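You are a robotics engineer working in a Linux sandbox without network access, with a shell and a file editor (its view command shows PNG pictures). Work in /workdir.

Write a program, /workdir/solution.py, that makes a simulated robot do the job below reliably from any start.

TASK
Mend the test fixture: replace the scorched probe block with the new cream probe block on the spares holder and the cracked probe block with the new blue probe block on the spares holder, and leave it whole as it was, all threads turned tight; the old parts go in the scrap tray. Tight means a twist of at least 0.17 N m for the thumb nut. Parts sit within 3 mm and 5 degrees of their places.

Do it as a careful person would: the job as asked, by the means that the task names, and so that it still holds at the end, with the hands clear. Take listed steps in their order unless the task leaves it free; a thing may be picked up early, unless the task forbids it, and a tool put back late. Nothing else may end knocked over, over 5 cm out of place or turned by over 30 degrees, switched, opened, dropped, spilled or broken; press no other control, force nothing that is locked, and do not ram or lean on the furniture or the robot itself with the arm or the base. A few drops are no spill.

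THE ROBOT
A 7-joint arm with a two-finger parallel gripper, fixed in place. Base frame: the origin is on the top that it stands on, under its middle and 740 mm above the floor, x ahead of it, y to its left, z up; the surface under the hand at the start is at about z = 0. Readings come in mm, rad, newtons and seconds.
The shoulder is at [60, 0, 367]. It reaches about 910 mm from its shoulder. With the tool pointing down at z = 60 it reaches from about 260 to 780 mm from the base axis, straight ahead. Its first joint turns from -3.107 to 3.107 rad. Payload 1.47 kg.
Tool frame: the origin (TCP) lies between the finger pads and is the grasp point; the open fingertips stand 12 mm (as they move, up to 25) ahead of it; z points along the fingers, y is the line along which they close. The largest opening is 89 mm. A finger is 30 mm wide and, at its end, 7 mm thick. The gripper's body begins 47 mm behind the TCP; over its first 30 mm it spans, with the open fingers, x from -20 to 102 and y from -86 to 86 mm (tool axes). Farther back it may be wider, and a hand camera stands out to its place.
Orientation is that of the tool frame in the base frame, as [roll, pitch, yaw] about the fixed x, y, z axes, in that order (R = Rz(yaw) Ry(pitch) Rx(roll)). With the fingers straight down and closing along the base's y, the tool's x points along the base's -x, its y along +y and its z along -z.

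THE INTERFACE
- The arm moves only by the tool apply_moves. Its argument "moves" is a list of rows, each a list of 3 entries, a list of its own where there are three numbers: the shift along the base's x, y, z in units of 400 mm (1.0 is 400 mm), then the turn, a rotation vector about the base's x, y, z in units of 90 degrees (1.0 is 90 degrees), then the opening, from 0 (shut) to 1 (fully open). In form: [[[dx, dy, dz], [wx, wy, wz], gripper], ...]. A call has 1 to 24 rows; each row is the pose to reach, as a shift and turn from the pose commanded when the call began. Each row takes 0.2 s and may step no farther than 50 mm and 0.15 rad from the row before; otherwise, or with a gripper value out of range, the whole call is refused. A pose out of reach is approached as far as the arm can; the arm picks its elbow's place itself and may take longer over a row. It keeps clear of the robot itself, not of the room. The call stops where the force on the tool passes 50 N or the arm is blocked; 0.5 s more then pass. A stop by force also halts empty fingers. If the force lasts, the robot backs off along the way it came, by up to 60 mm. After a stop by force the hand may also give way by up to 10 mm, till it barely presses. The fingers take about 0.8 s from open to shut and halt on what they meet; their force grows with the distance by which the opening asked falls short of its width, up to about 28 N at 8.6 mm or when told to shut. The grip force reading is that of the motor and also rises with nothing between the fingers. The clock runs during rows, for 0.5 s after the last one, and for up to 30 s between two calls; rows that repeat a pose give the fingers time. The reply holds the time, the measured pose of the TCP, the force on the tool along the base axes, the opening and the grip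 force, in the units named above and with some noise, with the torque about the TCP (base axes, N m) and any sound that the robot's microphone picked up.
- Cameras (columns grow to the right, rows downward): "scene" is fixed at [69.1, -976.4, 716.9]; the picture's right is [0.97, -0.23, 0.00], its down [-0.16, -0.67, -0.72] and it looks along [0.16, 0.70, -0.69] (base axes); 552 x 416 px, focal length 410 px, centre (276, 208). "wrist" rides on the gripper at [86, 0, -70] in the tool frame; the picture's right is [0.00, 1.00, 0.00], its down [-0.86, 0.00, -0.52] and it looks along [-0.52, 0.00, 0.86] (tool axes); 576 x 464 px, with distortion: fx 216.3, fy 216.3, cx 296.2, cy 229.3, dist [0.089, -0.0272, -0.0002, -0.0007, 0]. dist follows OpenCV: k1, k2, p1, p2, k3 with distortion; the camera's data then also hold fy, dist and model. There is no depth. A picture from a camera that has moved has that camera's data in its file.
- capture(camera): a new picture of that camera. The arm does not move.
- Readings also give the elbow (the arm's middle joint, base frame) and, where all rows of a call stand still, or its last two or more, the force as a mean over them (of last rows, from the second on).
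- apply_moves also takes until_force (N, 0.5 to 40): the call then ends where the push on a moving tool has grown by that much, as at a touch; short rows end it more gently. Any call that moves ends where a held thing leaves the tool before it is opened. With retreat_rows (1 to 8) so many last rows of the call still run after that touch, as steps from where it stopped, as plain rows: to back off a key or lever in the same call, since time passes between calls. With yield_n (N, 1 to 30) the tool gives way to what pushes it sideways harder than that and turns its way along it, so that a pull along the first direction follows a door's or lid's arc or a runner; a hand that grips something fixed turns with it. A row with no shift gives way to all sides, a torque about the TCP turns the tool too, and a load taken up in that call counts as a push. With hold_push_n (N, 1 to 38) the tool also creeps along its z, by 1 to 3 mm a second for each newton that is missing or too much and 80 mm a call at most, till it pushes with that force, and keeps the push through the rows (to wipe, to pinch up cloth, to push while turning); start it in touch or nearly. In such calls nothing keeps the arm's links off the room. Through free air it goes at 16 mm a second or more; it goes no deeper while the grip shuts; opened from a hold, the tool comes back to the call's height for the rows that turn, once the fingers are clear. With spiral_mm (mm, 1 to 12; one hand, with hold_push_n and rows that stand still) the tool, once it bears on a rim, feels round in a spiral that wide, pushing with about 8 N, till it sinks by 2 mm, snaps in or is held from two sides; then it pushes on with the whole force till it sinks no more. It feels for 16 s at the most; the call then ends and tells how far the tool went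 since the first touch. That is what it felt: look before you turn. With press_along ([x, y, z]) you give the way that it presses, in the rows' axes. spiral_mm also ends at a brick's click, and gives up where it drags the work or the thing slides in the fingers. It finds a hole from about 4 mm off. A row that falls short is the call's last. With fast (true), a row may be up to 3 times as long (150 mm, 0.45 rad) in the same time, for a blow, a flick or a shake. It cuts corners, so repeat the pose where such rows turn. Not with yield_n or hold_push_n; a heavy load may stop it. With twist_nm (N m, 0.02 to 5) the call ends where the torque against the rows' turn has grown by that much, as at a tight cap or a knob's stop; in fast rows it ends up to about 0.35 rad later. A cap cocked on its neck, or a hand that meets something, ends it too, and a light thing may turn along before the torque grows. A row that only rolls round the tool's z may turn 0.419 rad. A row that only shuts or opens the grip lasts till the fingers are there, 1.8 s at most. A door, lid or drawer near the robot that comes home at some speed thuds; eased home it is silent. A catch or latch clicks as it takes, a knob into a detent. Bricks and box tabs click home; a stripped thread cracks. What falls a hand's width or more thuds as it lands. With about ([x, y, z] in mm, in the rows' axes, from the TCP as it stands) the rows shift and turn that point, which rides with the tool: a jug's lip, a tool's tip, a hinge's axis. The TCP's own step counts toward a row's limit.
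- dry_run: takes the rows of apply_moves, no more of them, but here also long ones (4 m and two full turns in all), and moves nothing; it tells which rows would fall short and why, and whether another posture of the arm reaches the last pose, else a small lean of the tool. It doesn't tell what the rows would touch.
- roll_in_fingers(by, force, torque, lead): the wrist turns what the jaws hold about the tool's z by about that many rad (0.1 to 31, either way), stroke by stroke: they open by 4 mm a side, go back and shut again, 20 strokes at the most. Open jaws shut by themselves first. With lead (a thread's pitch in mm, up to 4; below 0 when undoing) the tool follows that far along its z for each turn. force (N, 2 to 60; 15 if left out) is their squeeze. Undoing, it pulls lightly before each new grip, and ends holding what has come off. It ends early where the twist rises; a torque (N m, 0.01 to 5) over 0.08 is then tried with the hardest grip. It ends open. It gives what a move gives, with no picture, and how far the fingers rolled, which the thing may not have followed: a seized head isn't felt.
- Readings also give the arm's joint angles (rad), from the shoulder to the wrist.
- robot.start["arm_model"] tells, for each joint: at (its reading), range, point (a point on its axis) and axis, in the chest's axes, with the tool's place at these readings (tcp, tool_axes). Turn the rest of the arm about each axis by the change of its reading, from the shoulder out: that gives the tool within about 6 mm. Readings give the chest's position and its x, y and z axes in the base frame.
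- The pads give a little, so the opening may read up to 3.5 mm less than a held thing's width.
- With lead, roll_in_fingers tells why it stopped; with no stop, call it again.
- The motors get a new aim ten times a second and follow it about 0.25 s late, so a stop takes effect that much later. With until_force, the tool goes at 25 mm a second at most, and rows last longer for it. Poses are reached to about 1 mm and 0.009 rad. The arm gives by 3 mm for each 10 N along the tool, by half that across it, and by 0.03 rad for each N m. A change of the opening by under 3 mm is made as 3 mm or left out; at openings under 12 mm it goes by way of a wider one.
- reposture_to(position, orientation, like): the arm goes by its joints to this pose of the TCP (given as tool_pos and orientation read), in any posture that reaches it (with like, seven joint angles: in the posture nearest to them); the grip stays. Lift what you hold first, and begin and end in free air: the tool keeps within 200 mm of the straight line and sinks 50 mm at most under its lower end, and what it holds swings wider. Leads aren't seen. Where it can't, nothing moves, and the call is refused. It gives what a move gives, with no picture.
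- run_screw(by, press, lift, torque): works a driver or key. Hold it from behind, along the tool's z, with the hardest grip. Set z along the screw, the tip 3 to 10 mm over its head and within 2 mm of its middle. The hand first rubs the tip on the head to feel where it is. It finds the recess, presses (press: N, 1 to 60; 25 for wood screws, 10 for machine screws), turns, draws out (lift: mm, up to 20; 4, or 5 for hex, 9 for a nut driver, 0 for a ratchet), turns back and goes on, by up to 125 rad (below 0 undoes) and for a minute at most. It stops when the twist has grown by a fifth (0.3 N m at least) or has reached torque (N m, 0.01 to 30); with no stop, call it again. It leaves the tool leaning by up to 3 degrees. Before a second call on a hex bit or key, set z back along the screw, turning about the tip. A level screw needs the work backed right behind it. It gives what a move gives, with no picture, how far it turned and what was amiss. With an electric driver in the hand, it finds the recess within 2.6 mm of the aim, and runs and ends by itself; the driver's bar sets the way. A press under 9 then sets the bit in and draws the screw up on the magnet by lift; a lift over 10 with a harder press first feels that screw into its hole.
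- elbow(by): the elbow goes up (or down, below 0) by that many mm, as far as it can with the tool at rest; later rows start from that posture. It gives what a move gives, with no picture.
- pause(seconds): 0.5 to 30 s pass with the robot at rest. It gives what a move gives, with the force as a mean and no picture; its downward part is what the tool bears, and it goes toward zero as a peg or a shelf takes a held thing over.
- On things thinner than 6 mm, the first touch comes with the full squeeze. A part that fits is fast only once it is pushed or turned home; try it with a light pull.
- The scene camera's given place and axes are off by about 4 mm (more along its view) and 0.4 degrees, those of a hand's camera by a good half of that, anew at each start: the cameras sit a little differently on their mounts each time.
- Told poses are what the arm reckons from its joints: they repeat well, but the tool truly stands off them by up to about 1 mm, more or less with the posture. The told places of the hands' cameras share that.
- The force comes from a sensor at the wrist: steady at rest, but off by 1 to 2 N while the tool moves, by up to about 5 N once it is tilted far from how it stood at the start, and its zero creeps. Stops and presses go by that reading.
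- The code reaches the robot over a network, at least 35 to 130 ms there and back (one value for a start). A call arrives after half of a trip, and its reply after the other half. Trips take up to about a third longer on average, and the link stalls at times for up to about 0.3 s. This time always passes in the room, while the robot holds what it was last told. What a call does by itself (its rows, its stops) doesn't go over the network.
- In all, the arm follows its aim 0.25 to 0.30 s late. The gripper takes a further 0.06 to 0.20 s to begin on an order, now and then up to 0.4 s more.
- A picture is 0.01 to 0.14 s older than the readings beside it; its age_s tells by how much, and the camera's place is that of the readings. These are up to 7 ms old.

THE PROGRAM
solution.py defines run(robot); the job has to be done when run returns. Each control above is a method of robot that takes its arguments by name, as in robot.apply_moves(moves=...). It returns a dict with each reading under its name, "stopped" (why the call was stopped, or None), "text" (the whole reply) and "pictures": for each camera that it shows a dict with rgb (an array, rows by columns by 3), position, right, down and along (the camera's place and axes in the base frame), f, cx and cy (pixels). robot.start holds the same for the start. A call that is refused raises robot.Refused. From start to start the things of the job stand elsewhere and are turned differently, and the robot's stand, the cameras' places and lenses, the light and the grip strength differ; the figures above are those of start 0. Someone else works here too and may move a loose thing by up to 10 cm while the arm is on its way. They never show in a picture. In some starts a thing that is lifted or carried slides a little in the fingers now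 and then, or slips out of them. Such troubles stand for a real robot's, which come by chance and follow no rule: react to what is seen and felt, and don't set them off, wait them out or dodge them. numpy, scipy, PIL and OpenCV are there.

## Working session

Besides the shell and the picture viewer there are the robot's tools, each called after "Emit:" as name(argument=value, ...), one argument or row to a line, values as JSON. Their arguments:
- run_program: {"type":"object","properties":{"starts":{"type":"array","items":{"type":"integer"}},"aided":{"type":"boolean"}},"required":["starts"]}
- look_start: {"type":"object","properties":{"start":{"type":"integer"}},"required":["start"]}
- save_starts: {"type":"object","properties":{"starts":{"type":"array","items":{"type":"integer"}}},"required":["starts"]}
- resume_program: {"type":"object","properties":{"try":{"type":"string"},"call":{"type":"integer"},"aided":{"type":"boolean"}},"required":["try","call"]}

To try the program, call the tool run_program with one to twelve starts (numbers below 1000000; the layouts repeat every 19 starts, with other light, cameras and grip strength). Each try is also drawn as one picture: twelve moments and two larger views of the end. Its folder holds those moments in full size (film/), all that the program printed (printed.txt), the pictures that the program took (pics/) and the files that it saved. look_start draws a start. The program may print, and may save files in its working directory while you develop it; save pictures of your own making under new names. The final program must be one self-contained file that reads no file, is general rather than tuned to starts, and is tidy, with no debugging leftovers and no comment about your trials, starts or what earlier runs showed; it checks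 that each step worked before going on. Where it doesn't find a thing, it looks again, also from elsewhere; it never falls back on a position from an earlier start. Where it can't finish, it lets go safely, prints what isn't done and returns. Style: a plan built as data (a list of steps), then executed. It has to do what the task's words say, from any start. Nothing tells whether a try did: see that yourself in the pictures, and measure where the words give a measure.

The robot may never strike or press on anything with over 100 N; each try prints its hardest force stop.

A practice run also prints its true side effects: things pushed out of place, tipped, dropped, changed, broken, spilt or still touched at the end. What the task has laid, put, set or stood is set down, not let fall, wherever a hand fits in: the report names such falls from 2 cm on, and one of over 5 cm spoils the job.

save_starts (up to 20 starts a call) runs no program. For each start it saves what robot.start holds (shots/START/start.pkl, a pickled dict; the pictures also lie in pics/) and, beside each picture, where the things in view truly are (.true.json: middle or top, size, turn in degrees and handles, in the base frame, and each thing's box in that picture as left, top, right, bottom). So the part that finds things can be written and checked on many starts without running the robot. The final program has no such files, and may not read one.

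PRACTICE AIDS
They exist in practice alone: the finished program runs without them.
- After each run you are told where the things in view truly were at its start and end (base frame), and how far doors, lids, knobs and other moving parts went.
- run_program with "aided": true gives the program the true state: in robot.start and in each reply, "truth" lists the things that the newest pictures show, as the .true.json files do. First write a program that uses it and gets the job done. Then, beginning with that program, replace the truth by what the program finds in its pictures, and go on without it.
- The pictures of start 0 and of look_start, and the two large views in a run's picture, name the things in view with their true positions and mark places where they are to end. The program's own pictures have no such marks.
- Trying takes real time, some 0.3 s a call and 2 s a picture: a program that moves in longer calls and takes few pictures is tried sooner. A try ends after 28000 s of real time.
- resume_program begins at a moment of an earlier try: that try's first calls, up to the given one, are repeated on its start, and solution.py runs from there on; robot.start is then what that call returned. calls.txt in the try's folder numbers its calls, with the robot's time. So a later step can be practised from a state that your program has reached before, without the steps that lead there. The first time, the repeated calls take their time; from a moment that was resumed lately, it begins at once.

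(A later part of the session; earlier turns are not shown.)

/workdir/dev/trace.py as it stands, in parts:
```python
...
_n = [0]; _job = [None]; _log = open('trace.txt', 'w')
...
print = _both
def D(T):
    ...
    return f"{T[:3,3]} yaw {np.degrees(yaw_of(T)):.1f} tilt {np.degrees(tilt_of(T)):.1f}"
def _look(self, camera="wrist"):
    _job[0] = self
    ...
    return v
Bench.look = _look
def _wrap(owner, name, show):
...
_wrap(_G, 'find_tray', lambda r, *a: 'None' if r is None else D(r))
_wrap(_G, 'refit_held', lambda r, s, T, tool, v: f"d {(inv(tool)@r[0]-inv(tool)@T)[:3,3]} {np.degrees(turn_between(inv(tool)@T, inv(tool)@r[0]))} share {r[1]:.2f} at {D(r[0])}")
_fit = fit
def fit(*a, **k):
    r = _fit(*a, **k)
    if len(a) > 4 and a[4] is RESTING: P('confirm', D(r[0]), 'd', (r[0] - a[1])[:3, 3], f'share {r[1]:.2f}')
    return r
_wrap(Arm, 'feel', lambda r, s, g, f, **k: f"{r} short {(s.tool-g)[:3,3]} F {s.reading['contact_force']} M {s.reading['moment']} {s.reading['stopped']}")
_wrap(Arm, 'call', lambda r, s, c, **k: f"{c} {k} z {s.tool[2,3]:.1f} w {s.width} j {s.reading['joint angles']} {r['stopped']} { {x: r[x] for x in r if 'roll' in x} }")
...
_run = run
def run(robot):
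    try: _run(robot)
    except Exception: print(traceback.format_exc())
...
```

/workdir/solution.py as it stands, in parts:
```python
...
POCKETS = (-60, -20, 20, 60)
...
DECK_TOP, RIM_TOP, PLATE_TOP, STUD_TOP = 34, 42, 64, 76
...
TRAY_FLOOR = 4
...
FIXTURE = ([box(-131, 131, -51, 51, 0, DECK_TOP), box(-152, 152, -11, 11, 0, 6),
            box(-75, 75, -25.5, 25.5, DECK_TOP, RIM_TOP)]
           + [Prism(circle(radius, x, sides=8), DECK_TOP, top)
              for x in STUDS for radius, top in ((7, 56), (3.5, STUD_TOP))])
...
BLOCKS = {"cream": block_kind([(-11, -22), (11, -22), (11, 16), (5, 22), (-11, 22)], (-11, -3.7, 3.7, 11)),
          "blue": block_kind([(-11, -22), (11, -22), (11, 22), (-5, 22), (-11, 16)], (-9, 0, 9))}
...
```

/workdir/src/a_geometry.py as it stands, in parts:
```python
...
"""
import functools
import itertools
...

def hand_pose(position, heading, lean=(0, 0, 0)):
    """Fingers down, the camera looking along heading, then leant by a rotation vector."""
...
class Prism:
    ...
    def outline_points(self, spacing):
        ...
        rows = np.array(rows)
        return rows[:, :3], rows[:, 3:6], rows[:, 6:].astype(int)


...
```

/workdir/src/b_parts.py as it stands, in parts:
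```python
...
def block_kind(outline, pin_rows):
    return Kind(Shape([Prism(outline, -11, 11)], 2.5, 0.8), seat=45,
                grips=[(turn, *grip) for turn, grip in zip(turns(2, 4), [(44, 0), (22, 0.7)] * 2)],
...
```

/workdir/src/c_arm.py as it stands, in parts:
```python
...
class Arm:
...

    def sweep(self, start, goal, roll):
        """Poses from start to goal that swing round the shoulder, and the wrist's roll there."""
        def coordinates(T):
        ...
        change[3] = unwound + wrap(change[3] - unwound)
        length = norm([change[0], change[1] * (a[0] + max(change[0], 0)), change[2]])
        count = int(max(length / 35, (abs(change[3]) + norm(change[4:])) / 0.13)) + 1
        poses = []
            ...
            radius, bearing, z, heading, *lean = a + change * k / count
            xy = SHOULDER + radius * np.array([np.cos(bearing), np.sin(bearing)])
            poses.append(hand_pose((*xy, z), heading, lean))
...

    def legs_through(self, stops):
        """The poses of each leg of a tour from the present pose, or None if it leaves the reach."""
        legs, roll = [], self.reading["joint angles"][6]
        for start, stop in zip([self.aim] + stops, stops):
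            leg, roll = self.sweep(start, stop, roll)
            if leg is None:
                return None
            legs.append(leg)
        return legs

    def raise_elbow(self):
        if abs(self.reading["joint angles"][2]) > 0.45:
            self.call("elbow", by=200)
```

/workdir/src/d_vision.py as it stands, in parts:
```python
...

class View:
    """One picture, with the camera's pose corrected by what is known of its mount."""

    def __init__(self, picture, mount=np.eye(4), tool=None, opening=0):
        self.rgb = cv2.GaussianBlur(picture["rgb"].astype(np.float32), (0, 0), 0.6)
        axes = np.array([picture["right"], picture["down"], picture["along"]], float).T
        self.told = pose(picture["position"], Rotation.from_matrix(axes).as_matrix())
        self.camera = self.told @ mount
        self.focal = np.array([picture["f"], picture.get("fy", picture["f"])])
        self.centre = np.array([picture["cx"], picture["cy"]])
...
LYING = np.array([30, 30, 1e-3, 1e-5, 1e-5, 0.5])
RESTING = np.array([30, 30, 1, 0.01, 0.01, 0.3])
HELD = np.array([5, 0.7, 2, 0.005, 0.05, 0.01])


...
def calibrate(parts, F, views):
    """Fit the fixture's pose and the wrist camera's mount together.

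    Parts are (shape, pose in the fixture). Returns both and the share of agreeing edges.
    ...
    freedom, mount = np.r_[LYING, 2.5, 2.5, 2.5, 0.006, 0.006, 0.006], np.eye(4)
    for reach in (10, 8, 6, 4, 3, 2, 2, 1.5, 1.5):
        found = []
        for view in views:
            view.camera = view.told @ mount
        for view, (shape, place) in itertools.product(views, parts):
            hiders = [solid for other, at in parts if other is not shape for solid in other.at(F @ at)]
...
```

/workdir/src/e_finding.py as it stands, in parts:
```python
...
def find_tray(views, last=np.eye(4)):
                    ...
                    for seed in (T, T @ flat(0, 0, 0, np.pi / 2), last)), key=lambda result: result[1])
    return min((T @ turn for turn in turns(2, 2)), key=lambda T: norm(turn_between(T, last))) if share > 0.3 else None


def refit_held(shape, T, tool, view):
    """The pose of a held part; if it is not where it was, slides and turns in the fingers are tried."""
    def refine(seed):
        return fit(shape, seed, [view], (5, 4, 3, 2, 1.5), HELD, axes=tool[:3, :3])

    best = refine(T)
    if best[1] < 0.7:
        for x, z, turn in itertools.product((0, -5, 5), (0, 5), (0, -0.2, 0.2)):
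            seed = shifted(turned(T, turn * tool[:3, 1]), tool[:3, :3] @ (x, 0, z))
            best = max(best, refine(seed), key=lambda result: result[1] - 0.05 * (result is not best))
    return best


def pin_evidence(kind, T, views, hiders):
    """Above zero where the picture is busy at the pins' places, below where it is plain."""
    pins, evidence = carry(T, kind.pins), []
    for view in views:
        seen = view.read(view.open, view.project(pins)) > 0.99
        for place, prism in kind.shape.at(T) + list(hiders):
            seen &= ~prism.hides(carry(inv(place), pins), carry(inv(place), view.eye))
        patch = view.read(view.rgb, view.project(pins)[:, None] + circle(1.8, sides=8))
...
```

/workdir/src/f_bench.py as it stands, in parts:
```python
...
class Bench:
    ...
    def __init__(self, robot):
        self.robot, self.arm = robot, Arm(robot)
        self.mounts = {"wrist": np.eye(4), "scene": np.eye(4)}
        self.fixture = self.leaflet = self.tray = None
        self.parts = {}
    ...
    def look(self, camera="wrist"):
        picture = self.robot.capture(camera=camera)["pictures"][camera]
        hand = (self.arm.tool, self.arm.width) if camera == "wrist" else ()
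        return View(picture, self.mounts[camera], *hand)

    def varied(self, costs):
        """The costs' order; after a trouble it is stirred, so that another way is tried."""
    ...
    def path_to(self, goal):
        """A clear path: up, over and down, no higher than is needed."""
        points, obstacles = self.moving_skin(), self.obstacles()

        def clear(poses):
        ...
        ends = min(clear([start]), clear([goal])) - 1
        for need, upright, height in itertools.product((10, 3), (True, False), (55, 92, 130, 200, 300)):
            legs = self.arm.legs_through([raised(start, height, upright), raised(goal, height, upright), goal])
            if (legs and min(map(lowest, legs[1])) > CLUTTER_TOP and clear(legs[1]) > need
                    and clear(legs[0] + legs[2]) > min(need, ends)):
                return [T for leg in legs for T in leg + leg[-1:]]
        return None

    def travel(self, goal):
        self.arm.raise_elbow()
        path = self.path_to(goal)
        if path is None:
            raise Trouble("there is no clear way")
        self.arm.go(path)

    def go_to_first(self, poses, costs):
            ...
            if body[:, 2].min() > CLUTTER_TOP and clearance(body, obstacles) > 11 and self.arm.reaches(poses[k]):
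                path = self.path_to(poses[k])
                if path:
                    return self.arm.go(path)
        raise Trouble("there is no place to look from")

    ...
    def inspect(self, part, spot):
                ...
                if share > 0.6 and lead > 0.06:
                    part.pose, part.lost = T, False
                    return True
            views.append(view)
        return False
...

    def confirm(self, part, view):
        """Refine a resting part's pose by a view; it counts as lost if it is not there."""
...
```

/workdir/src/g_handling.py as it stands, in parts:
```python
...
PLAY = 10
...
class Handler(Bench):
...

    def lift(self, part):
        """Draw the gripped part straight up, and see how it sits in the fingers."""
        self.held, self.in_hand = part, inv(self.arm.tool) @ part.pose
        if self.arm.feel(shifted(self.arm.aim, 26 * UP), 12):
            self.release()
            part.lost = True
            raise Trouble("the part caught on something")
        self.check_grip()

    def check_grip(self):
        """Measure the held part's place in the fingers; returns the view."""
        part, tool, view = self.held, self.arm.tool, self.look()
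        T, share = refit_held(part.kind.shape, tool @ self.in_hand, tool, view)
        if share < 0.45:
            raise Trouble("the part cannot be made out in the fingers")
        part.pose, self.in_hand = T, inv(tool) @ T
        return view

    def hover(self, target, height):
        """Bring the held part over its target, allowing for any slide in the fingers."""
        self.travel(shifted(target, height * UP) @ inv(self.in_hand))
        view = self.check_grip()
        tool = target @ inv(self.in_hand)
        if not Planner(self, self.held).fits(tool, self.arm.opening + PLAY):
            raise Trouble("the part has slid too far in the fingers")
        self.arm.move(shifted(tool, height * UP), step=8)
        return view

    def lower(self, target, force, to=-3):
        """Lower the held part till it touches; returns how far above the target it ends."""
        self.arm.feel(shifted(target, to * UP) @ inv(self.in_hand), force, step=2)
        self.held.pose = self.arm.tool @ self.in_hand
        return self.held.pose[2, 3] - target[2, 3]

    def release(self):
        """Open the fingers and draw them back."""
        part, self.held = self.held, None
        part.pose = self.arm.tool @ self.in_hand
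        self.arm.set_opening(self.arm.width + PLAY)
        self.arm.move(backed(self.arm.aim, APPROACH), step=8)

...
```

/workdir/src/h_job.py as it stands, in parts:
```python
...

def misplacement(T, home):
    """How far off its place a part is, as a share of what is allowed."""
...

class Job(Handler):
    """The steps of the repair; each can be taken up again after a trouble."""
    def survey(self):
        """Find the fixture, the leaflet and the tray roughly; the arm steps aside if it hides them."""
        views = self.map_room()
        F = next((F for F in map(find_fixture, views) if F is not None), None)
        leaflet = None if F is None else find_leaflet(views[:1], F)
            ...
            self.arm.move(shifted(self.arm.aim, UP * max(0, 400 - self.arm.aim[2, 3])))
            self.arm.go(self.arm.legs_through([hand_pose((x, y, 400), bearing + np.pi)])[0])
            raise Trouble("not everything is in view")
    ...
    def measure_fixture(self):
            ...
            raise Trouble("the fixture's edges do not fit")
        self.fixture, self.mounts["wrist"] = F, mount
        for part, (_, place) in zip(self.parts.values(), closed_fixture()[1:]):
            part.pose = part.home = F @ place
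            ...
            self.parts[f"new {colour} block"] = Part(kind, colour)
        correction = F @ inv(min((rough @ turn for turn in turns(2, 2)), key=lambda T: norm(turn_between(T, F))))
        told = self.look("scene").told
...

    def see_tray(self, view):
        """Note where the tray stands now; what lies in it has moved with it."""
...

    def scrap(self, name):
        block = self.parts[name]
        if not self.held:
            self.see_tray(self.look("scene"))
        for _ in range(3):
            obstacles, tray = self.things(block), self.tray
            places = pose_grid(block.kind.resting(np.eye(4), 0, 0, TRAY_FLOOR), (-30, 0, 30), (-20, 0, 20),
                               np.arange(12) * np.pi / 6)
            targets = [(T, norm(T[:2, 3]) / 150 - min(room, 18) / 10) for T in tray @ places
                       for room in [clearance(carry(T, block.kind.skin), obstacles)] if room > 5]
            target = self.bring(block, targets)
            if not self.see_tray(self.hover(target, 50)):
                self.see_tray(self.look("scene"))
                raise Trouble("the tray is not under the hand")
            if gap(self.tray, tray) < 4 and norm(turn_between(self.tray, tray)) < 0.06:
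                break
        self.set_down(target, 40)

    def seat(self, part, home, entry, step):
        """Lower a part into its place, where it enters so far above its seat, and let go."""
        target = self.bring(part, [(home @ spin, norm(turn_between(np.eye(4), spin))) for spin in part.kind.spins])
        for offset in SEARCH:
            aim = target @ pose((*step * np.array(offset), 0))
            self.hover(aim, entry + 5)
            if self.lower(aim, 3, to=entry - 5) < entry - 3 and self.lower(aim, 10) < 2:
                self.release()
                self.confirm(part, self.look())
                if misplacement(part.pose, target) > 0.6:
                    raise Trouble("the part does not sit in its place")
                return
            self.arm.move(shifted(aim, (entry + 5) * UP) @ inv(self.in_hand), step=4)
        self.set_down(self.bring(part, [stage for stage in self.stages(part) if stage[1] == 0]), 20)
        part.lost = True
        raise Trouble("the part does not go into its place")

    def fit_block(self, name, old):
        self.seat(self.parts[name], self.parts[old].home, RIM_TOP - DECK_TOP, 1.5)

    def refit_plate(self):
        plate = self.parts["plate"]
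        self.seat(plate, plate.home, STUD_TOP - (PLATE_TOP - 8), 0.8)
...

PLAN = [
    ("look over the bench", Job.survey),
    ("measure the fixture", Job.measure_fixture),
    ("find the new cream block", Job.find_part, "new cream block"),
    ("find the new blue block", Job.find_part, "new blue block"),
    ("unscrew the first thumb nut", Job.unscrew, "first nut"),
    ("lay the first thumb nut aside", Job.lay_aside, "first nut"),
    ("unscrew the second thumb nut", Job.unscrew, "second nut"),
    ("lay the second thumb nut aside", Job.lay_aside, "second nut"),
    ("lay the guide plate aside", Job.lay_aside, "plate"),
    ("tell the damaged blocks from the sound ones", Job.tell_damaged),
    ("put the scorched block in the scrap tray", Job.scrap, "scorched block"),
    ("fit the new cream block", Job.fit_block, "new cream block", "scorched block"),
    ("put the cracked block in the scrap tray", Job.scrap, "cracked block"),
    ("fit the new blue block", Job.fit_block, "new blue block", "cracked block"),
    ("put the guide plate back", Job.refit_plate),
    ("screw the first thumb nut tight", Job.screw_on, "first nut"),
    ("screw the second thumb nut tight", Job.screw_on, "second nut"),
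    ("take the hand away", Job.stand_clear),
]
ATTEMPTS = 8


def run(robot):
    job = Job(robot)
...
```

```bash
cd /workdir && python - <<'E'
import re
def sub(f,a,b,n=1):
    s=open(f).read(); assert s.count(a)>=1,(f,a); s=s.replace(a,b) if n==0 else s.replace(a,b,n); open(f,'w').write(s)
f='src/d_vision.py'
sub(f,'''class View:
    """One picture, with the camera's pose corrected by what is known of its mount."""

    def __init__(self, picture, mount=np.eye(4), tool=None, opening=0):
        self.rgb = cv2.GaussianBlur(picture["rgb"].astype(np.float32), (0, 0), 0.6)
        axes = np.array([picture["right"], picture["down"], picture["along"]], float).T
        self.told = pose(picture["position"], Rotation.from_matrix(axes).as_matrix())
        self.camera = self.told @ mount
''','''def told_camera(picture):
    axes = np.array([picture["right"], picture["down"], picture["along"]], float).T
    return pose(picture["position"], Rotation.from_matrix(axes).as_matrix())


class View:
    """One picture and the pose it was taken from; the hand's own image is masked out."""

    def __init__(self, picture, camera, tool=None, opening=0):
        self.rgb = cv2.GaussianBlur(picture["rgb"].astype(np.float32), (0, 0), 0.6)
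        self.camera = camera
''')
sub(f,'''    """Fit the fixture's pose and the wrist camera's mount together.
''','''    """Fit the fixture's pose and the error of the wrist camera's mount together.
''')
sub(f,'''    for reach in (10, 8, 6, 4, 3, 2, 2, 1.5, 1.5):
        found = []
        for view in views:
            view.camera = view.told @ mount
''','''    cameras, views = [view.camera for view in views], [copy.copy(view) for view in views]
    for reach in (10, 8, 6, 4, 3, 2, 2, 1.5, 1.5):
        found = []
        for view, camera in zip(views, cameras):
            view.camera = camera @ mount
''')
sub('src/a_geometry.py','import functools','import copy\nimport functools')
sub('src/b_parts.py','2.5, 0.8), seat','2.5, 1.0), seat')

f='src/c_arm.py'
sub(f,'''    def sweep(self, start, goal, roll):
        """Poses from start to goal that swing round the shoulder, and the wrist's roll there."""''','''    def sweep(self, start, goal, roll, inward):
        """Poses that swing round the shoulder to the goal, and the wrist's roll there.

        Midway the hand is drawn in by up to the given distance.
        """''')
sub(f,'''        length = norm([change[0], change[1] * (a[0] + max(change[0], 0)), change[2]])
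''','''        length = norm([abs(change[0]) + np.pi * inward, change[1] * (a[0] + max(change[0], 0)), change[2]])
''')
sub(f,'''            xy = SHOULDER + radius *''','''            radius -= np.clip(radius - 250, 0, inward) * np.sin(np.pi * k / count)
            xy = SHOULDER + radius *''')
sub(f,'''    def legs_through(self, stops):
        """The poses of each leg of a tour from the present pose, or None if it leaves the reach."""
        legs, roll = [], self.reading["joint angles"][6]
        for start, stop in zip([self.aim] + stops, stops):
            leg, roll = self.sweep(start, stop, roll)
''','''    def legs_through(self, stops):
        """The legs from here through stops given as (pose, inward), or None if out of reach."""
        legs, start, roll = [], self.aim, self.reading["joint angles"][6]
        for stop, inward in stops:
            leg, roll = self.sweep(start, stop, roll, inward)
            start = stop
''')
sub(f,'''        if abs(self.reading["joint angles"][2]) > 0.45:
            self.call("elbow", by=200)
''','''        bearing = bearing_of(self.aim[:3, 3])
        aside = (np.array(self.reading["elbow"][:2]) - SHOULDER) @ (-np.sin(bearing), np.cos(bearing))
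        if abs(aside) > 70:
            self.call("elbow", by=200)
''')
sub(f,'''    def sweep(self''','''    def roll(self, by, torque, lead):
        """Turn what lies between the fingers on its thread; returns why that ended."""
        self.call("roll_in_fingers", by=by, force=20, torque=torque, lead=lead)
        self.opening = self.width
        return self.reading["stopped"] or ""

    def sweep(self''')

f='src/f_bench.py'
sub(f,'''        self.mounts = {"wrist": np.eye(4), "scene": np.eye(4)}
''','''        pictures = robot.start["pictures"]
        self.scene_camera = told_camera(pictures["scene"])
        self.mount = inv(self.arm.tool) @ told_camera(pictures["wrist"])
''')
sub(f,'''        picture = self.robot.capture(camera=camera)["pictures"][camera]
        hand = (self.arm.tool, self.arm.width) if camera == "wrist" else ()
        return View(picture, self.mounts[camera], *hand)
''','''        picture = self.robot.capture(camera=camera)["pictures"][camera]
        if camera == "scene":
            return View(picture, self.scene_camera)
        return View(picture, self.arm.tool @ self.mount, self.arm.tool, self.arm.width)
''')
sub(f,'''        """A clear path: up, over and down, no higher than is needed."""''','''        """The legs of a clear path: up, over and down, no higher than is needed."""''')
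sub(f,'''        for need, upright, height in itertools.product((10, 3), (True, False), (55, 92, 130, 200, 300)):
            legs = self.arm.legs_through([raised(start, height, upright), raised(goal, height, upright), goal])
''','''        for need, upright, height, inward in itertools.product(
                (10, 3), (True, False), (55, 92, 130, 200, 300), (0, 100, 220)):
            legs = self.arm.legs_through([(raised(start, height, upright), 0),
                                          (raised(goal, height, upright), inward), (goal, 0)])
''')
sub(f,'''                return [T for leg in legs for T in leg + leg[-1:]]
        return None

    def travel(self, goal):
        self.arm.raise_elbow()
        path = self.path_to(goal)
        if path is None:
            raise Trouble("there is no clear way")
        self.arm.go(path)
''','''                return legs
        return None

    def take_path(self, legs):
        self.arm.go(legs[0] + legs[0][-1:] + legs[1])
        self.arm.raise_elbow()
        self.arm.go(legs[2])

    def travel(self, goal):
        legs = self.path_to(goal)
        if legs is None:
            raise Trouble("there is no clear way")
        self.take_path(legs)
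''')
sub(f,'''        self.arm.raise_elbow()
        points, obstacles = self.moving_skin(), self.obstacles()
        for k in''','''        points, obstacles = self.moving_skin(), self.obstacles()
        for k in''')
sub(f,'''                path = self.path_to(poses[k])
                if path:
                    return self.arm.go(path)
''','''                legs = self.path_to(poses[k])
                if legs:
                    return self.take_path(legs)
''')
E
sed -n 1,12p dev/t9.py; grep -n "View(" dev/*.py | cut -c1-120
```

```text
exec(open('dev/base.py').read())
acc={}
for K in BLOCKS.values(): K.shape.radius=float(sys.argv[1])
for d in DS:
    F,M=calib(d)
    for c in BLOCKS:
        rs=[L(d,f'{c}{k}') for k in range(5)]; vs=[V(r,M) for r in rs]; K=BLOCKS[c]
        t=[x for r in rs for x in r['truth'] if x['name']==c+' probe block' and x['centre'][2]<30][0]
        if t['tilt']: continue
        T=fit(K.shape,flat(*t['centre'][:2],11,np.radians(t['yaw'])),vs,(4,3,2,2,1.5))[0]; print(round(T[2,3],1),end=' ')
        for v in vs:
            P,s,o,cl=v.match(K.shape,T,2); loc=carry(inv(T),P); sl=s@T[:3,:3]
dev/base.py:7:    if 'dist' not in r['pic']: return View(r['pic'])
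dev/base.py:8:    return View(r['pic'],mount,r['tool'],r['width'])
dev/base.py:37:    v=View(p,mount,T,a['gripper_width']); v.tool=T; return v
dev/base.py:46:    v=View(p,d['mount'],*((d['tool'],d['width']) if 'dist' in p else ())); v.__dict__.update({k:d[k] for 
dev/t10.py:9:    rs=[pickle.load(open(f,'rb')) for f in glob.glob(d+'/*.pkl')]; ana([(r['tool'],View(r['pic']).told) for
dev/t4.py:8:    s=pickle.load(open(f'shots/{i}/start.pkl','rb')); v=View(s['pictures']['scene']); t=json.load(open(f'sho
dev/t5.py:2:ims=[classes(View(S(i))) for i in (0,3,7,18)]+[classes(V(L(d,n))) for d,n in zip(DS,['cream1','cream1','crea
dev/t6.py:6:    F=flat(*d['guide plate']['centre'][:2],0,np.radians(d['guide plate']['yaw'])); B=inv(F); v=View(S(i))
dev/t7.py:5:    d={x['name']:x for x in ST(i)}; F0=flat(*d['guide plate']['centre'][:2],0,np.radians(d['guide plate']['y
dev/trace.py:22:    v = View(picture, self.mounts[camera], *hand); self.truth = r.get('truth')
```

```bash
cd /workdir && python - <<'E'
def sub(f,a,b,n=1):
    s=open(f).read(); assert s.count(a)>=1,(f,a); s=s.replace(a,b) if n==0 else s.replace(a,b,n); open(f,'w').write(s)
def between(f,a,b,new):
    s=open(f).read(); i=s.index(a); j=s.index(b,i) if b else len(s); open(f,'w').write(s[:i]+new+s[j:])
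f='src/d_vision.py'
sub(f,'''RESTING = np.array([30, 30, 1, 0.01, 0.01, 0.3])
HELD = np.array([5, 0.7, 2, 0.005, 0.05, 0.01])
''','''ON_STUD = np.array([0.1, 0.1, 10, 1e-3, 1e-3, 1e-3])
GRIPPED = np.array([0.3, 0.2, 0.3, 0.003, 0.005, 0.003])
SLIDING = np.array([3, 0.3, 3, 0.003, 0.1, 0.003])
''')
f='src/e_finding.py'
between(f,'def refit_held','def pin_evidence','''def refit_held(shape, T, tool, view):
    """The pose of a held part: near T, unless a slide or turn in the fingers fits far better."""
    axes = tool[:3, :3]
    kept = fit(shape, T, [view], (3, 2, 1.5), GRIPPED, axes=axes)
    if kept[1] > 0.8:
        return kept
    seeds = [shifted(turned(T, turn * axes[:, 1]), axes @ (x, 0, z))
             for x, z, turn in itertools.product((0, -5, 5), (0, 4, 8), (0, -0.2, 0.2))]
    slid = max((fit(shape, seed, [view], (5, 4, 3, 2, 1.5), SLIDING, axes=axes) for seed in seeds),
               key=lambda result: result[1])
    return slid if slid[1] > kept[1] + 0.15 else kept


def red_marks(T, views):
    """How much of a block's top is marked red, in square mm."""
    top = carry(T, list(itertools.product(range(-10, 11), range(-21, 22), [11])))
    return max(view.sample("red", top, unseen=0).sum() for view in views)


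''')
f='src/f_bench.py'
sub(f,'''                    part.pose, part.lost = T, False
                    return True
''','''                    last = T if part.pose is None else part.pose
                    part.pose, part.lost = nearest(T, part.kind.spins, last), False
                    return True
''')
between(f,'    def confirm',None,'''    def confirm(self, part, view, freedom=LYING):
        """Refine a resting part's pose by a view; it counts as lost if it is not there."""
        T, share = fit(part.kind.shape, part.pose, [view], (5, 4, 3, 2, 1.5), freedom,
                       hiders=self.things(part))
        if share < 0.5 or gap(T, part.pose) > 4:
            part.lost = True
            raise Trouble("the part is not where it was expected")
        part.pose = T


''')
sub('src/a_geometry.py','''def hand_pose(''','''def nearest(T, turns, like):
    """T after that one of the turns which leaves it most like another pose."""
    return min((T @ turn for turn in turns), key=lambda other: norm(turn_between(other, like)))


def hand_pose(''')
sub('src/e_finding.py','''min((T @ turn for turn in turns(2, 2)), key=lambda T: norm(turn_between(T, last))) if share''','''nearest(T, turns(2, 2), last) if share''')

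f='src/g_handling.py'
between(f,'    def lift(',None,'''    def lift(self, part):
        """Draw the gripped part straight up, and see how it sits in the fingers."""
        self.held, self.in_hand = part, inv(self.arm.tool) @ part.pose
        self.in_hand[1, 3] = 0
        if self.arm.feel(shifted(self.arm.aim, 26 * UP), 12):
            self.release(None)
            raise Trouble("the part caught on something")
        self.check_grip()

    def check_grip(self):
        """Measure the held part's place in the fingers; returns the view."""
        part, tool, view = self.held, self.arm.tool, self.look()
        T, share = refit_held(part.kind.shape, tool @ self.in_hand, tool, view)
        if share < 0.4:
            self.put_away()
            raise Trouble("the part cannot be made out in the fingers")
        part.pose, self.in_hand = T, inv(tool) @ T
        return view

    def hover(self, target, height):
        """Bring the held part over its target, allowing for any slide in the fingers."""
        self.travel(shifted(target, height * UP) @ inv(self.in_hand))
        view = self.check_grip()
        tool = target @ inv(self.in_hand)
        if not Planner(self, self.held).fits(tool, self.arm.opening + PLAY):
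            raise Trouble("the part has slid too far in the fingers")
        self.arm.move(shifted(tool, height * UP), step=8)
        return view

    def lower(self, target, force, to):
        """Lower the held part till it touches; returns how far above the target it ends."""
        self.arm.feel(shifted(target, to * UP) @ inv(self.in_hand), force, step=2)
        self.held.pose = self.arm.tool @ self.in_hand
        return self.held.pose[2, 3] - target[2, 3]

    def release(self, target):
        """Open the fingers, draw them back, and see that the part stays at its target, if any."""
        part, self.held = self.held, None
        part.pose, part.lost = self.arm.tool @ self.in_hand, True
        self.arm.set_opening(self.arm.width + PLAY)
        self.arm.move(backed(self.arm.aim, APPROACH), step=8)
        if target is not None:
            part.pose, part.lost = target, False
            self.confirm(part, self.look())

    def set_down(self, target, height):
        self.hover(target, height)
        if self.lower(target, 3, -5) > 4:
            raise Trouble("the part met something before it was down")
        self.release(target)

    def put_away(self):
        """Set the held part on a roomy piece of mat as it hangs, by touch alone."""
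        stages = self.stages(self.held)
        if not stages:
            raise Trouble("there is no free place on the mat")
        spot = stages[0][0][:3, 3] * (1, 1, 0)
        turn = bearing_of(spot) - bearing_of(self.arm.aim[:3, 3])
        tool = hand_pose(spot + UP * (tip_depth(self.arm.width) + 1), split_hand_pose(self.arm.aim)[0] + turn)
        self.travel(shifted(tool, (20 + self.held.kind.size) * UP))
        self.arm.feel(tool, 3, step=2)
        self.release(None)


''')

f='src/h_job.py'
between(f,'def misplacement','class Job','''def in_place(part):
    """Whether a part sits in its place in the fixture, well within what is allowed."""
    home = nearest(part.home, part.kind.spins, part.pose)
    off = swing(part.pose[:3, 2], UP) if part.kind is NUT else turn_between(part.pose, home)
    return gap(part.pose, home) < 2 and norm(off) < np.radians(3.5)


def on_stud(nut):
    shift = (nut.pose - nut.home)[:3, 3]
    return norm(shift[:2]) < 4 and -3 < shift[2] < 14 and tilt_of(nut.pose) < 0.3


''')
sub(f,"self.arm.legs_through([hand_pose((x, y, 400), bearing + np.pi)])[0]","self.arm.legs_through([(hand_pose((x, y, 400), bearing + np.pi), 0)])[0]")
sub(f,'''        self.fixture, self.mounts["wrist"] = F, mount
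''','''        self.fixture, self.mount = F, self.mount @ mount
''')
between(f,'        correction = F @ inv(','    def see_tray','''        correction = F @ inv(nearest(rough, turns(2, 2), F))
        self.scene_camera, self.leaflet, self.tray = (
            correction @ T for T in (self.scene_camera, self.leaflet, self.tray))

    def locate(self, name):
        """The part of that name, found anew if it has been lost."""
        part = self.parts[name]
        if part.lost:
            self.find(part)
        return part

    def reach_nut(self, nut):
        """Put the open fingers round a nut that sits on its stud."""
        planner = Planner(self, nut)
        route = planner.route(None, planner.grasps, [(pose(nut.pose[:3, 3]), 0)], True, [], 0)
        if not route:
            raise Trouble("the nut is out of reach")
        nut.pose = route[1]
        self.reach_round(nut, route[0])

    def unscrew(self, name):
        nut = self.locate(name)
        if self.held or not on_stud(nut):
            return
        self.reach_nut(nut)
        nut.home = pose((*nut.pose[:2, 3], NUT.seat))
        in_hand = inv(self.arm.tool) @ nut.pose
        for _ in range(7):
            stop = self.arm.roll(-31, 0.6, -PITCH)
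            nut.pose = self.arm.tool @ in_hand
            if "come off" in stop:
                self.arm.opening = 24 - PLAY
                return self.lift(nut)
        nut.lost = True
        raise Trouble("the nut did not come off")

    def lay_aside(self, name):
        part = self.locate(name)
        fixture = [(self.fixture, prism) for prism in FIXTURE]
        if not self.held and clearance(carry(part.pose, part.kind.skin), fixture) > 15:
            return
        self.map_room()
        near = shifted(part.home, -110 * self.fixture[:3, 1])[:3, 3] * (1, 1, 0)
        targets = [(T @ spin, cost + 0.5 * turn) for turn in (0, np.pi / 2)
                   for T, cost in self.free_places(part.kind, flat(0, 0, 0, yaw_of(self.fixture) + turn), near, 65, 3)
                   for spin in part.kind.spins]
        if not targets:
            raise Trouble("there is no free place on the mat")
        self.set_down(self.bring(part, targets), 20)

    def look_into_pockets(self):
        F = self.fixture
        return [self.look_at(carry(F, (0, 0, 56)), 70, heading=yaw_of(F) + turn) for turn in (1, 2.1)]

    def tell_damaged(self):
        """Of each colour's blocks in the open fixture, the damaged one bears the red marks."""
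        views, damaged = self.look_into_pockets(), {}
        for colour in BLOCKS:
            marks = {x: red_marks(self.parts[x].pose, views) for x in POCKETS if self.parts[x].colour == colour}
            damaged[colour] = max(marks, key=marks.get)
            if marks[damaged[colour]] < 5 + 2 * sorted(marks.values())[-2]:
                raise Trouble(f"the damaged {colour} block cannot be told from the sound one")
        for colour, name, looks in (("cream", "scorched block", "scorched"), ("blue", "cracked block", "blue")):
            old = self.parts[name] = self.parts.pop(damaged[colour])
            self.parts[f"new {colour} block"].home, old.home, old.colour = old.home, None, looks

''')
between(f,'    def scrap','PLAN = [','''    def scrap(self, name):
        block = self.locate(name)
        if not self.held:
            if self.in_tray(block):
                return
            self.see_tray(self.look("scene"))
        for _ in range(3):
            obstacles, tray = self.things(block), self.tray
            places = pose_grid(block.kind.resting(np.eye(4), 0, 0, TRAY_FLOOR), (-30, 0, 30), (-20, 0, 20),
                               np.arange(12) * np.pi / 6)
            targets = [(T, gap(T, tray) / 150 - min(room, 18) / 10) for T in tray @ places
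                       for room in [clearance(carry(T, block.kind.skin), obstacles)] if room > 5]
            target = self.bring(block, targets)
            if not self.see_tray(self.hover(target, 50)):
                self.see_tray(self.look("scene"))
                raise Trouble("the tray is not under the hand")
            if gap(self.tray, tray) < 4 and norm(turn_between(self.tray, tray)) < 0.06:
                return self.set_down(target, 40)
        raise Trouble("the tray does not stand still")

    def check_scrap(self, name):
        block = self.parts[name]
        if not (self.held or block.lost):
            view = self.look_at(block.pose[:3, 3], 80, part=block)
            self.see_tray(view)
            self.confirm(block, view)
        self.scrap(name)

    def seat(self, name):
        """Lower a block into its pocket or the plate over its studs, and let go."""
        part = self.locate(name)
        if not self.held and in_place(part):
            return
        entry, step = (STUD_TOP - PLATE_TOP + 8, 0.8) if part.kind is PLATE else (RIM_TOP - DECK_TOP, 1.5)
        target = self.bring(part, [(part.home @ spin, k * 3) for k, spin in enumerate(part.kind.spins)])
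        for offset in SEARCH:
            aim = target @ pose((*step * np.array(offset), 0))
            self.hover(aim, entry + 5)
            if self.lower(aim, 3, entry - 6) < entry - 3 and self.lower(aim, 10, -3) < 3:
                self.release(target)
                if not in_place(part):
                    part.lost = True
                    raise Trouble("the part does not sit in its place")
                return
            self.arm.move(shifted(aim, (entry + 5) * UP) @ inv(self.in_hand), step=4)
        self.put_away()
        raise Trouble("the part does not go into its place")

    def check_blocks(self):
        names = [name for name, part in self.parts.items() if part.kind in BLOCKS.values() and part.home is not None]
        for name in names:
            self.seat(name)
        view = self.look_into_pockets()[-1]
        for name in names:
            self.confirm(self.parts[name], view)
            self.seat(name)

    def start_nut(self, nut):
        """Set a nut on its stud, feeling round till it sinks over the stud's end."""
        entry = STUD_TOP - PLATE_TOP
        target = self.bring(nut, [(nut.home @ spin, 0) for spin in NUT.spins], square=True)
        self.hover(target, entry + 6)
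        self.arm.move(shifted(target, (entry + 2) * UP) @ inv(self.in_hand), step=3)
        self.arm.follow([self.arm.aim] * 3, hold_push_n=5, spiral_mm=4)
        nut.pose = self.arm.tool @ self.in_hand
        if not on_stud(nut) or nut.pose[2, 3] > NUT.seat + entry - 3:
            raise Trouble("the nut did not find its stud")
        self.held = None

    def screw_on(self, name):
        nut = self.locate(name)
        if not self.held and on_stud(nut):
            self.reach_nut(nut)
        else:
            self.start_nut(nut)
        nut.lost, stops = True, []
        while len(stops) < 6 and sum("rose to the torque" in stop for stop in stops) < 2:
            stops.append(self.arm.roll(31, TIGHT, PITCH))
        self.arm.opening = 24 + PLAY
        self.arm.move(backed(self.arm.aim, APPROACH), step=8)
        if "rose to the torque" not in stops[-1]:
            raise Trouble("the nut did not come tight")
        nut.pose, nut.lost = nut.home, False
        self.confirm(nut, self.look(), ON_STUD)
        if not in_place(nut):
            self.unscrew(name)
            raise Trouble("the nut came tight above its seat")

    def stand_clear(self):
        self.look_at(carry(self.fixture, (0, -60, 0)), 280)

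    def recover(self):
        """After a trouble: note a part that has slipped out, and get the hand out of harm's way."""
        arm, part = self.arm, self.held
        arm.call("pause", seconds=1)
        if part and arm.width < arm.opening + 4:
            part.pose, part.lost, self.held = arm.tool @ self.in_hand, True, None
            part.pose[2, 3] = 50 if self.over_fixture(part.pose[:3, 3]) else 10
        if not self.held and arm.opening < arm.width - 2:
            arm.set_opening(arm.width + PLAY)
        if arm.aim[2, 3] < 140:
            arm.follow(arm.line_to(shifted(arm.aim, 30 * UP), 6))
        arm.raise_elbow()

    def give_up(self):
        """Set down what is held, and withdraw."""
        try:
            if self.held:
                self.put_away()
            if self.fixture is not None:
                self.stand_clear()
        except (Trouble, self.robot.Refused) as trouble:
            print(f"Could not withdraw: {trouble}")


''')
between(f,'PLAN = [','ATTEMPTS','''PLAN = [
    ("look over the bench", Job.survey),
    ("measure the fixture", Job.measure_fixture),
    ("find the new cream block", Job.locate, "new cream block"),
    ("find the new blue block", Job.locate, "new blue block"),
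    ("unscrew the first thumb nut", Job.unscrew, "first nut"),
    ("lay the first thumb nut aside", Job.lay_aside, "first nut"),
    ("unscrew the second thumb nut", Job.unscrew, "second nut"),
    ("lay the second thumb nut aside", Job.lay_aside, "second nut"),
    ("lay the guide plate aside", Job.lay_aside, "plate"),
    ("tell the damaged blocks from the sound ones", Job.tell_damaged),
    ("put the scorched block in the scrap tray", Job.scrap, "scorched block"),
    ("fit the new cream block", Job.seat, "new cream block"),
    ("put the cracked block in the scrap tray", Job.scrap, "cracked block"),
    ("fit the new blue block", Job.seat, "new blue block"),
    ("check that all blocks sit in their pockets", Job.check_blocks),
    ("put the guide plate back", Job.seat, "plate"),
    ("screw the first thumb nut tight", Job.screw_on, "first nut"),
    ("screw the second thumb nut tight", Job.screw_on, "second nut"),
    ("check that the scorched block lies in the tray", Job.check_scrap, "scorched block"),
    ("check that the cracked block lies in the tray", Job.check_scrap, "cracked block"),
    ("take the hand away", Job.stand_clear),
]
''')
sub(f,'''        views = self.map_room()
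        F = next(''','''        self.arm.raise_elbow()
        views = self.map_room()
        F = next(''')

f='dev/trace.py'
between(f,'def _look','Bench.look =','''class _Spy:
    def __init__(s, r): s.r = r
    def __getattr__(s, k): return getattr(s.r, k)
    def capture(s, **k):
        s.last = s.r.capture(**k); return s.last
_look0 = Bench.look
def _look(self, camera="wrist"):
    _job[0] = self; v = _look0(self, camera)
    r = self.robot.last; picture = r["pictures"][camera]; _n[0] += 1; self.truth = r.get('truth')
    meta = {k: x for k, x in picture.items() if k != 'rgb'}
    pickle.dump(dict(png=cv2.imencode('.png', picture['rgb'])[1], pic=meta, tool=self.arm.tool, width=self.arm.width, camera=v.camera, truth=self.truth, joints=self.arm.reading['joint angles'],
                     fixture=self.fixture, leaflet=self.leaflet, tray=self.tray, in_hand=self.in_hand,
                     held=[k for k, p in self.parts.items() if p is self.held],
                     parts={k: (p.pose, p.home, p.lost, p.colour) for k, p in self.parts.items()}), open(f'v{_n[0]:03d}.pkl', 'wb'))
    return v
''')
sub(f,"if len(a) > 4 and a[4] is RESTING:","if len(a) == 5 and 'hiders' in k and (a[4] is LYING or a[4] is ON_STUD):")
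sub(f,"    return r\n_wrap(Arm, 'feel'","    if len(a) == 5 and a[4] is GRIPPED: _kept[0] = r[1]\n    return r\n_kept = [0]\n_wrap(Arm, 'feel'")
sub(f,"share {r[1]:.2f} at {D(r[0])}","share {r[1]:.2f} kept {_kept[0]:.2f} at {D(r[0])}")
sub(f,"{s.reading['stopped']}\")","{(s.reading['stopped'] or '')[:50]}\")")
sub(f,"try: _run(robot)","try: _run(_Spy(robot))")
sub(f,"def run(robot):","_init = Bench.__init__\ndef _init2(s, r): _init(s, r); _job[0] = s\nBench.__init__ = _init2\ndef run(robot):")
f='dev/base.py'
sub(f,"return View(r['pic'])","return View(r['pic'],told_camera(r['pic']))")
sub(f,"View(r['pic'],mount,","View(r['pic'],told_camera(r['pic'])@mount,")
sub(f,"View(p,mount,T,","View(p,told_camera(p)@mount,T,")
sub(f,"View(p,d['mount'],","View(p,d['camera'] if 'camera' in d else told_camera(p)@d['mount'],")
E
dev/mk.sh trace; df -h /workdir | tail -1
```

```text
1608 solution.py
/dev/vda        252G  1.8G   80G   3% /
```

Emit:
run_program(
  starts=[0,3],
  aided=true,
)

```text
start 0: the program ran to its end; ended at 829 s after 324 calls; force stops 0; side effects: none; picture: runs/014_start0/film.png
truly, at the start (base frame, mm): cream probe block middle [260.0, -290.0, 51.0], turned -90.0 degrees; cream probe block middle [142.0, -433.0, 17.0], turned -29.0 degrees; blue probe block middle [280.0, 44.0, 17.0], turned 102.0 degrees; blue probe block middle [260.0, -410.0, 51.0], turned -90.0 degrees; guide plate middle [260.0, -350.0, 60.0], turned -90.0 degrees; thumb nut middle [260.0, -238.0, 72.0], turned -90.0 degrees; thumb nut middle [260.0, -462.0, 72.0], turned -90.0 degrees; scorched probe block middle [260.0, -330.0, 51.0], turned -90.0 degrees; cracked probe block middle [260.0, -370.0, 51.0], turned -90.0 degrees; scrap top [260.0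, -620.0, 4.0], turned -90.0 degrees; leaflet middle [464.0, -285.0, 133.0], turned -76.0 degrees; spares holder middle [260.0, -85.0, 6.0], turned -90.0 degrees
truly, at the end (base frame, mm): cream probe block middle [260.0, -290.0, 51.0], turned -90.0 degrees; cream probe block middle [260.0, -330.0, 51.0], turned -90.0 degrees; blue probe block middle [260.0, -370.0, 51.0], turned -91.0 degrees; blue probe block middle [260.0, -410.0, 51.0], turned -90.0 degrees; guide plate middle [-62.0, -404.0, 4.0], turned -89.0 degrees; thumb nut middle [121.0, -316.0, 8.0], turned -112.0 degrees; thumb nut middle [120.0, -541.0, 8.0], turned 67.0 degrees; scorched probe block middle [260.0, -620.0, 21.0], turned -59.0 degrees; cracked probe block middle [240.0, -591.0, 21.0], turned -60.0 degrees; scrap top [260.0, -620.0, 4.0], turned -90.0 degrees; leaflet middle [464.0, -285.0, 133.0], turned -76.0 degrees; spares holder middle [260.0, -85.0, 6.0], turned -90.0 degrees; scrap tray middle [260.0, -620.0, 18.0], turned -90.0 degrees
Trouble (put the scorched block in the scrap tray): the part cannot be made out in the fingers
Trouble (put the cracked block in the scrap tray): the part met something before it was down
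Trouble (put the cracked block in the scrap tray): the part met something before it was down
Trouble (put the cracked block in the scrap tray): the part has slid too far in the fingers
Trouble (put the guide plate back): the part is not where it was expected
Trouble (put the guide plate back): no grip suits the part
Trouble (put the guide plate back): no grip suits the part
Trouble (put the guide plate back): no grip suits the part
Trouble (put the guide plate back): no grip suits the part
Trouble (put the guide plate back): no grip suits the part
Trouble (put the guide plate back): no grip suits the part
Trouble (put the guide plate back): no grip suits the part
Not done: put the guide plate back; screw the first thumb nut tight; screw the second thumb nut tight; check that the scorched block lies in the tray; check that the cracked block lies in the tray; take the hand away
clock 829.2 pictures 98

start 3: the program ran to its end; ended at 1524 s after 710 calls; force stops 0; side effects: none; picture: runs/014_start3/film.png
truly, at the start (base frame, mm): cream probe block middle [340.0, 310.0, 51.0], turned 0.0 degrees; cream probe block middle [340.0, 409.0, 17.0], turned 15.0 degrees; blue probe block middle [36.0, 352.0, 17.0], turned 6.0 degrees; blue probe block middle [460.0, 310.0, 51.0], turned 0.0 degrees; guide plate middle [400.0, 310.0, 60.0], turned 0.0 degrees; thumb nut middle [288.0, 310.0, 72.0], turned 0.0 degrees; thumb nut middle [512.0, 310.0, 72.0], turned 0.0 degrees; scorched probe block middle [380.0, 310.0, 51.0], turned 0.0 degrees; cracked probe block middle [420.0, 310.0, 51.0], turned 0.0 degrees; scrap top [670.0, 310.0, 4.0], turned 0.0 degrees; spares holder middle [135.0, 310.0, 6.0], turned 0.0 degrees
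truly, at the end (base frame, mm): cream probe block middle [340.0, 310.0, 51.0], turned 0.0 degrees; cream probe block middle [340.0, 409.0, 17.0], turned 15.0 degrees; blue probe block middle [36.0, 352.0, 17.0], turned 6.0 degrees; blue probe block middle [460.0, 310.0, 51.0], turned 0.0 degrees; guide plate middle [361.0, 76.0, 4.0], turned 0.0 degrees; thumb nut middle [286.0, 181.0, 8.0], turned 143.0 degrees; thumb nut middle [511.0, 180.0, 8.0], turned -173.0 degrees; scorched probe block middle [384.0, 309.0, 53.0], turned -23.0 degrees; cracked probe block middle [420.0, 310.0, 51.0], turned 0.0 degrees; scrap top [670.0, 310.0, 4.0], turned 0.0 degrees; scrap tray middle [670.0, 310.0, 18.0], turned 0.0 degrees; leaflet middle [509.0, 589.0, 133.0], turned -8.0 degrees; spares holder middle [135.0, 310.0, 6.0], turned 0.0 degrees
Trouble (lay the guide plate aside): the part met something before it was down
Trouble (put the scorched block in the scrap tray): the part left the fingers
Trouble (put the scorched block in the scrap tray): a move did not arrive: it ended elsewhere
Trouble (put the scorched block in the scrap tray): the part is nowhere to be seen
Trouble (put the scorched block in the scrap tray): the part is nowhere to be seen
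Trouble (put the scorched block in the scrap tray): a move did not arrive: it ended elsewhere
Trouble (put the scorched block in the scrap tray): a move did not arrive: it ended elsewhere
Trouble (put the scorched block in the scrap tray): the part is nowhere to be seen
Trouble (put the scorched block in the scrap tray): the part is nowhere to be seen
Not done: put the scorched block in the scrap tray; fit the new cream block; put the cracked block in the scrap tray; fit the new blue block; check that all blocks sit in their pockets; put the guide plate back; screw the first thumb nut tight; screw the second thumb nut tight; check that the scorched block lies in the tray; check that the cracked block lies in the tray; take the hand away
clock 1524.1 pictures 228
```

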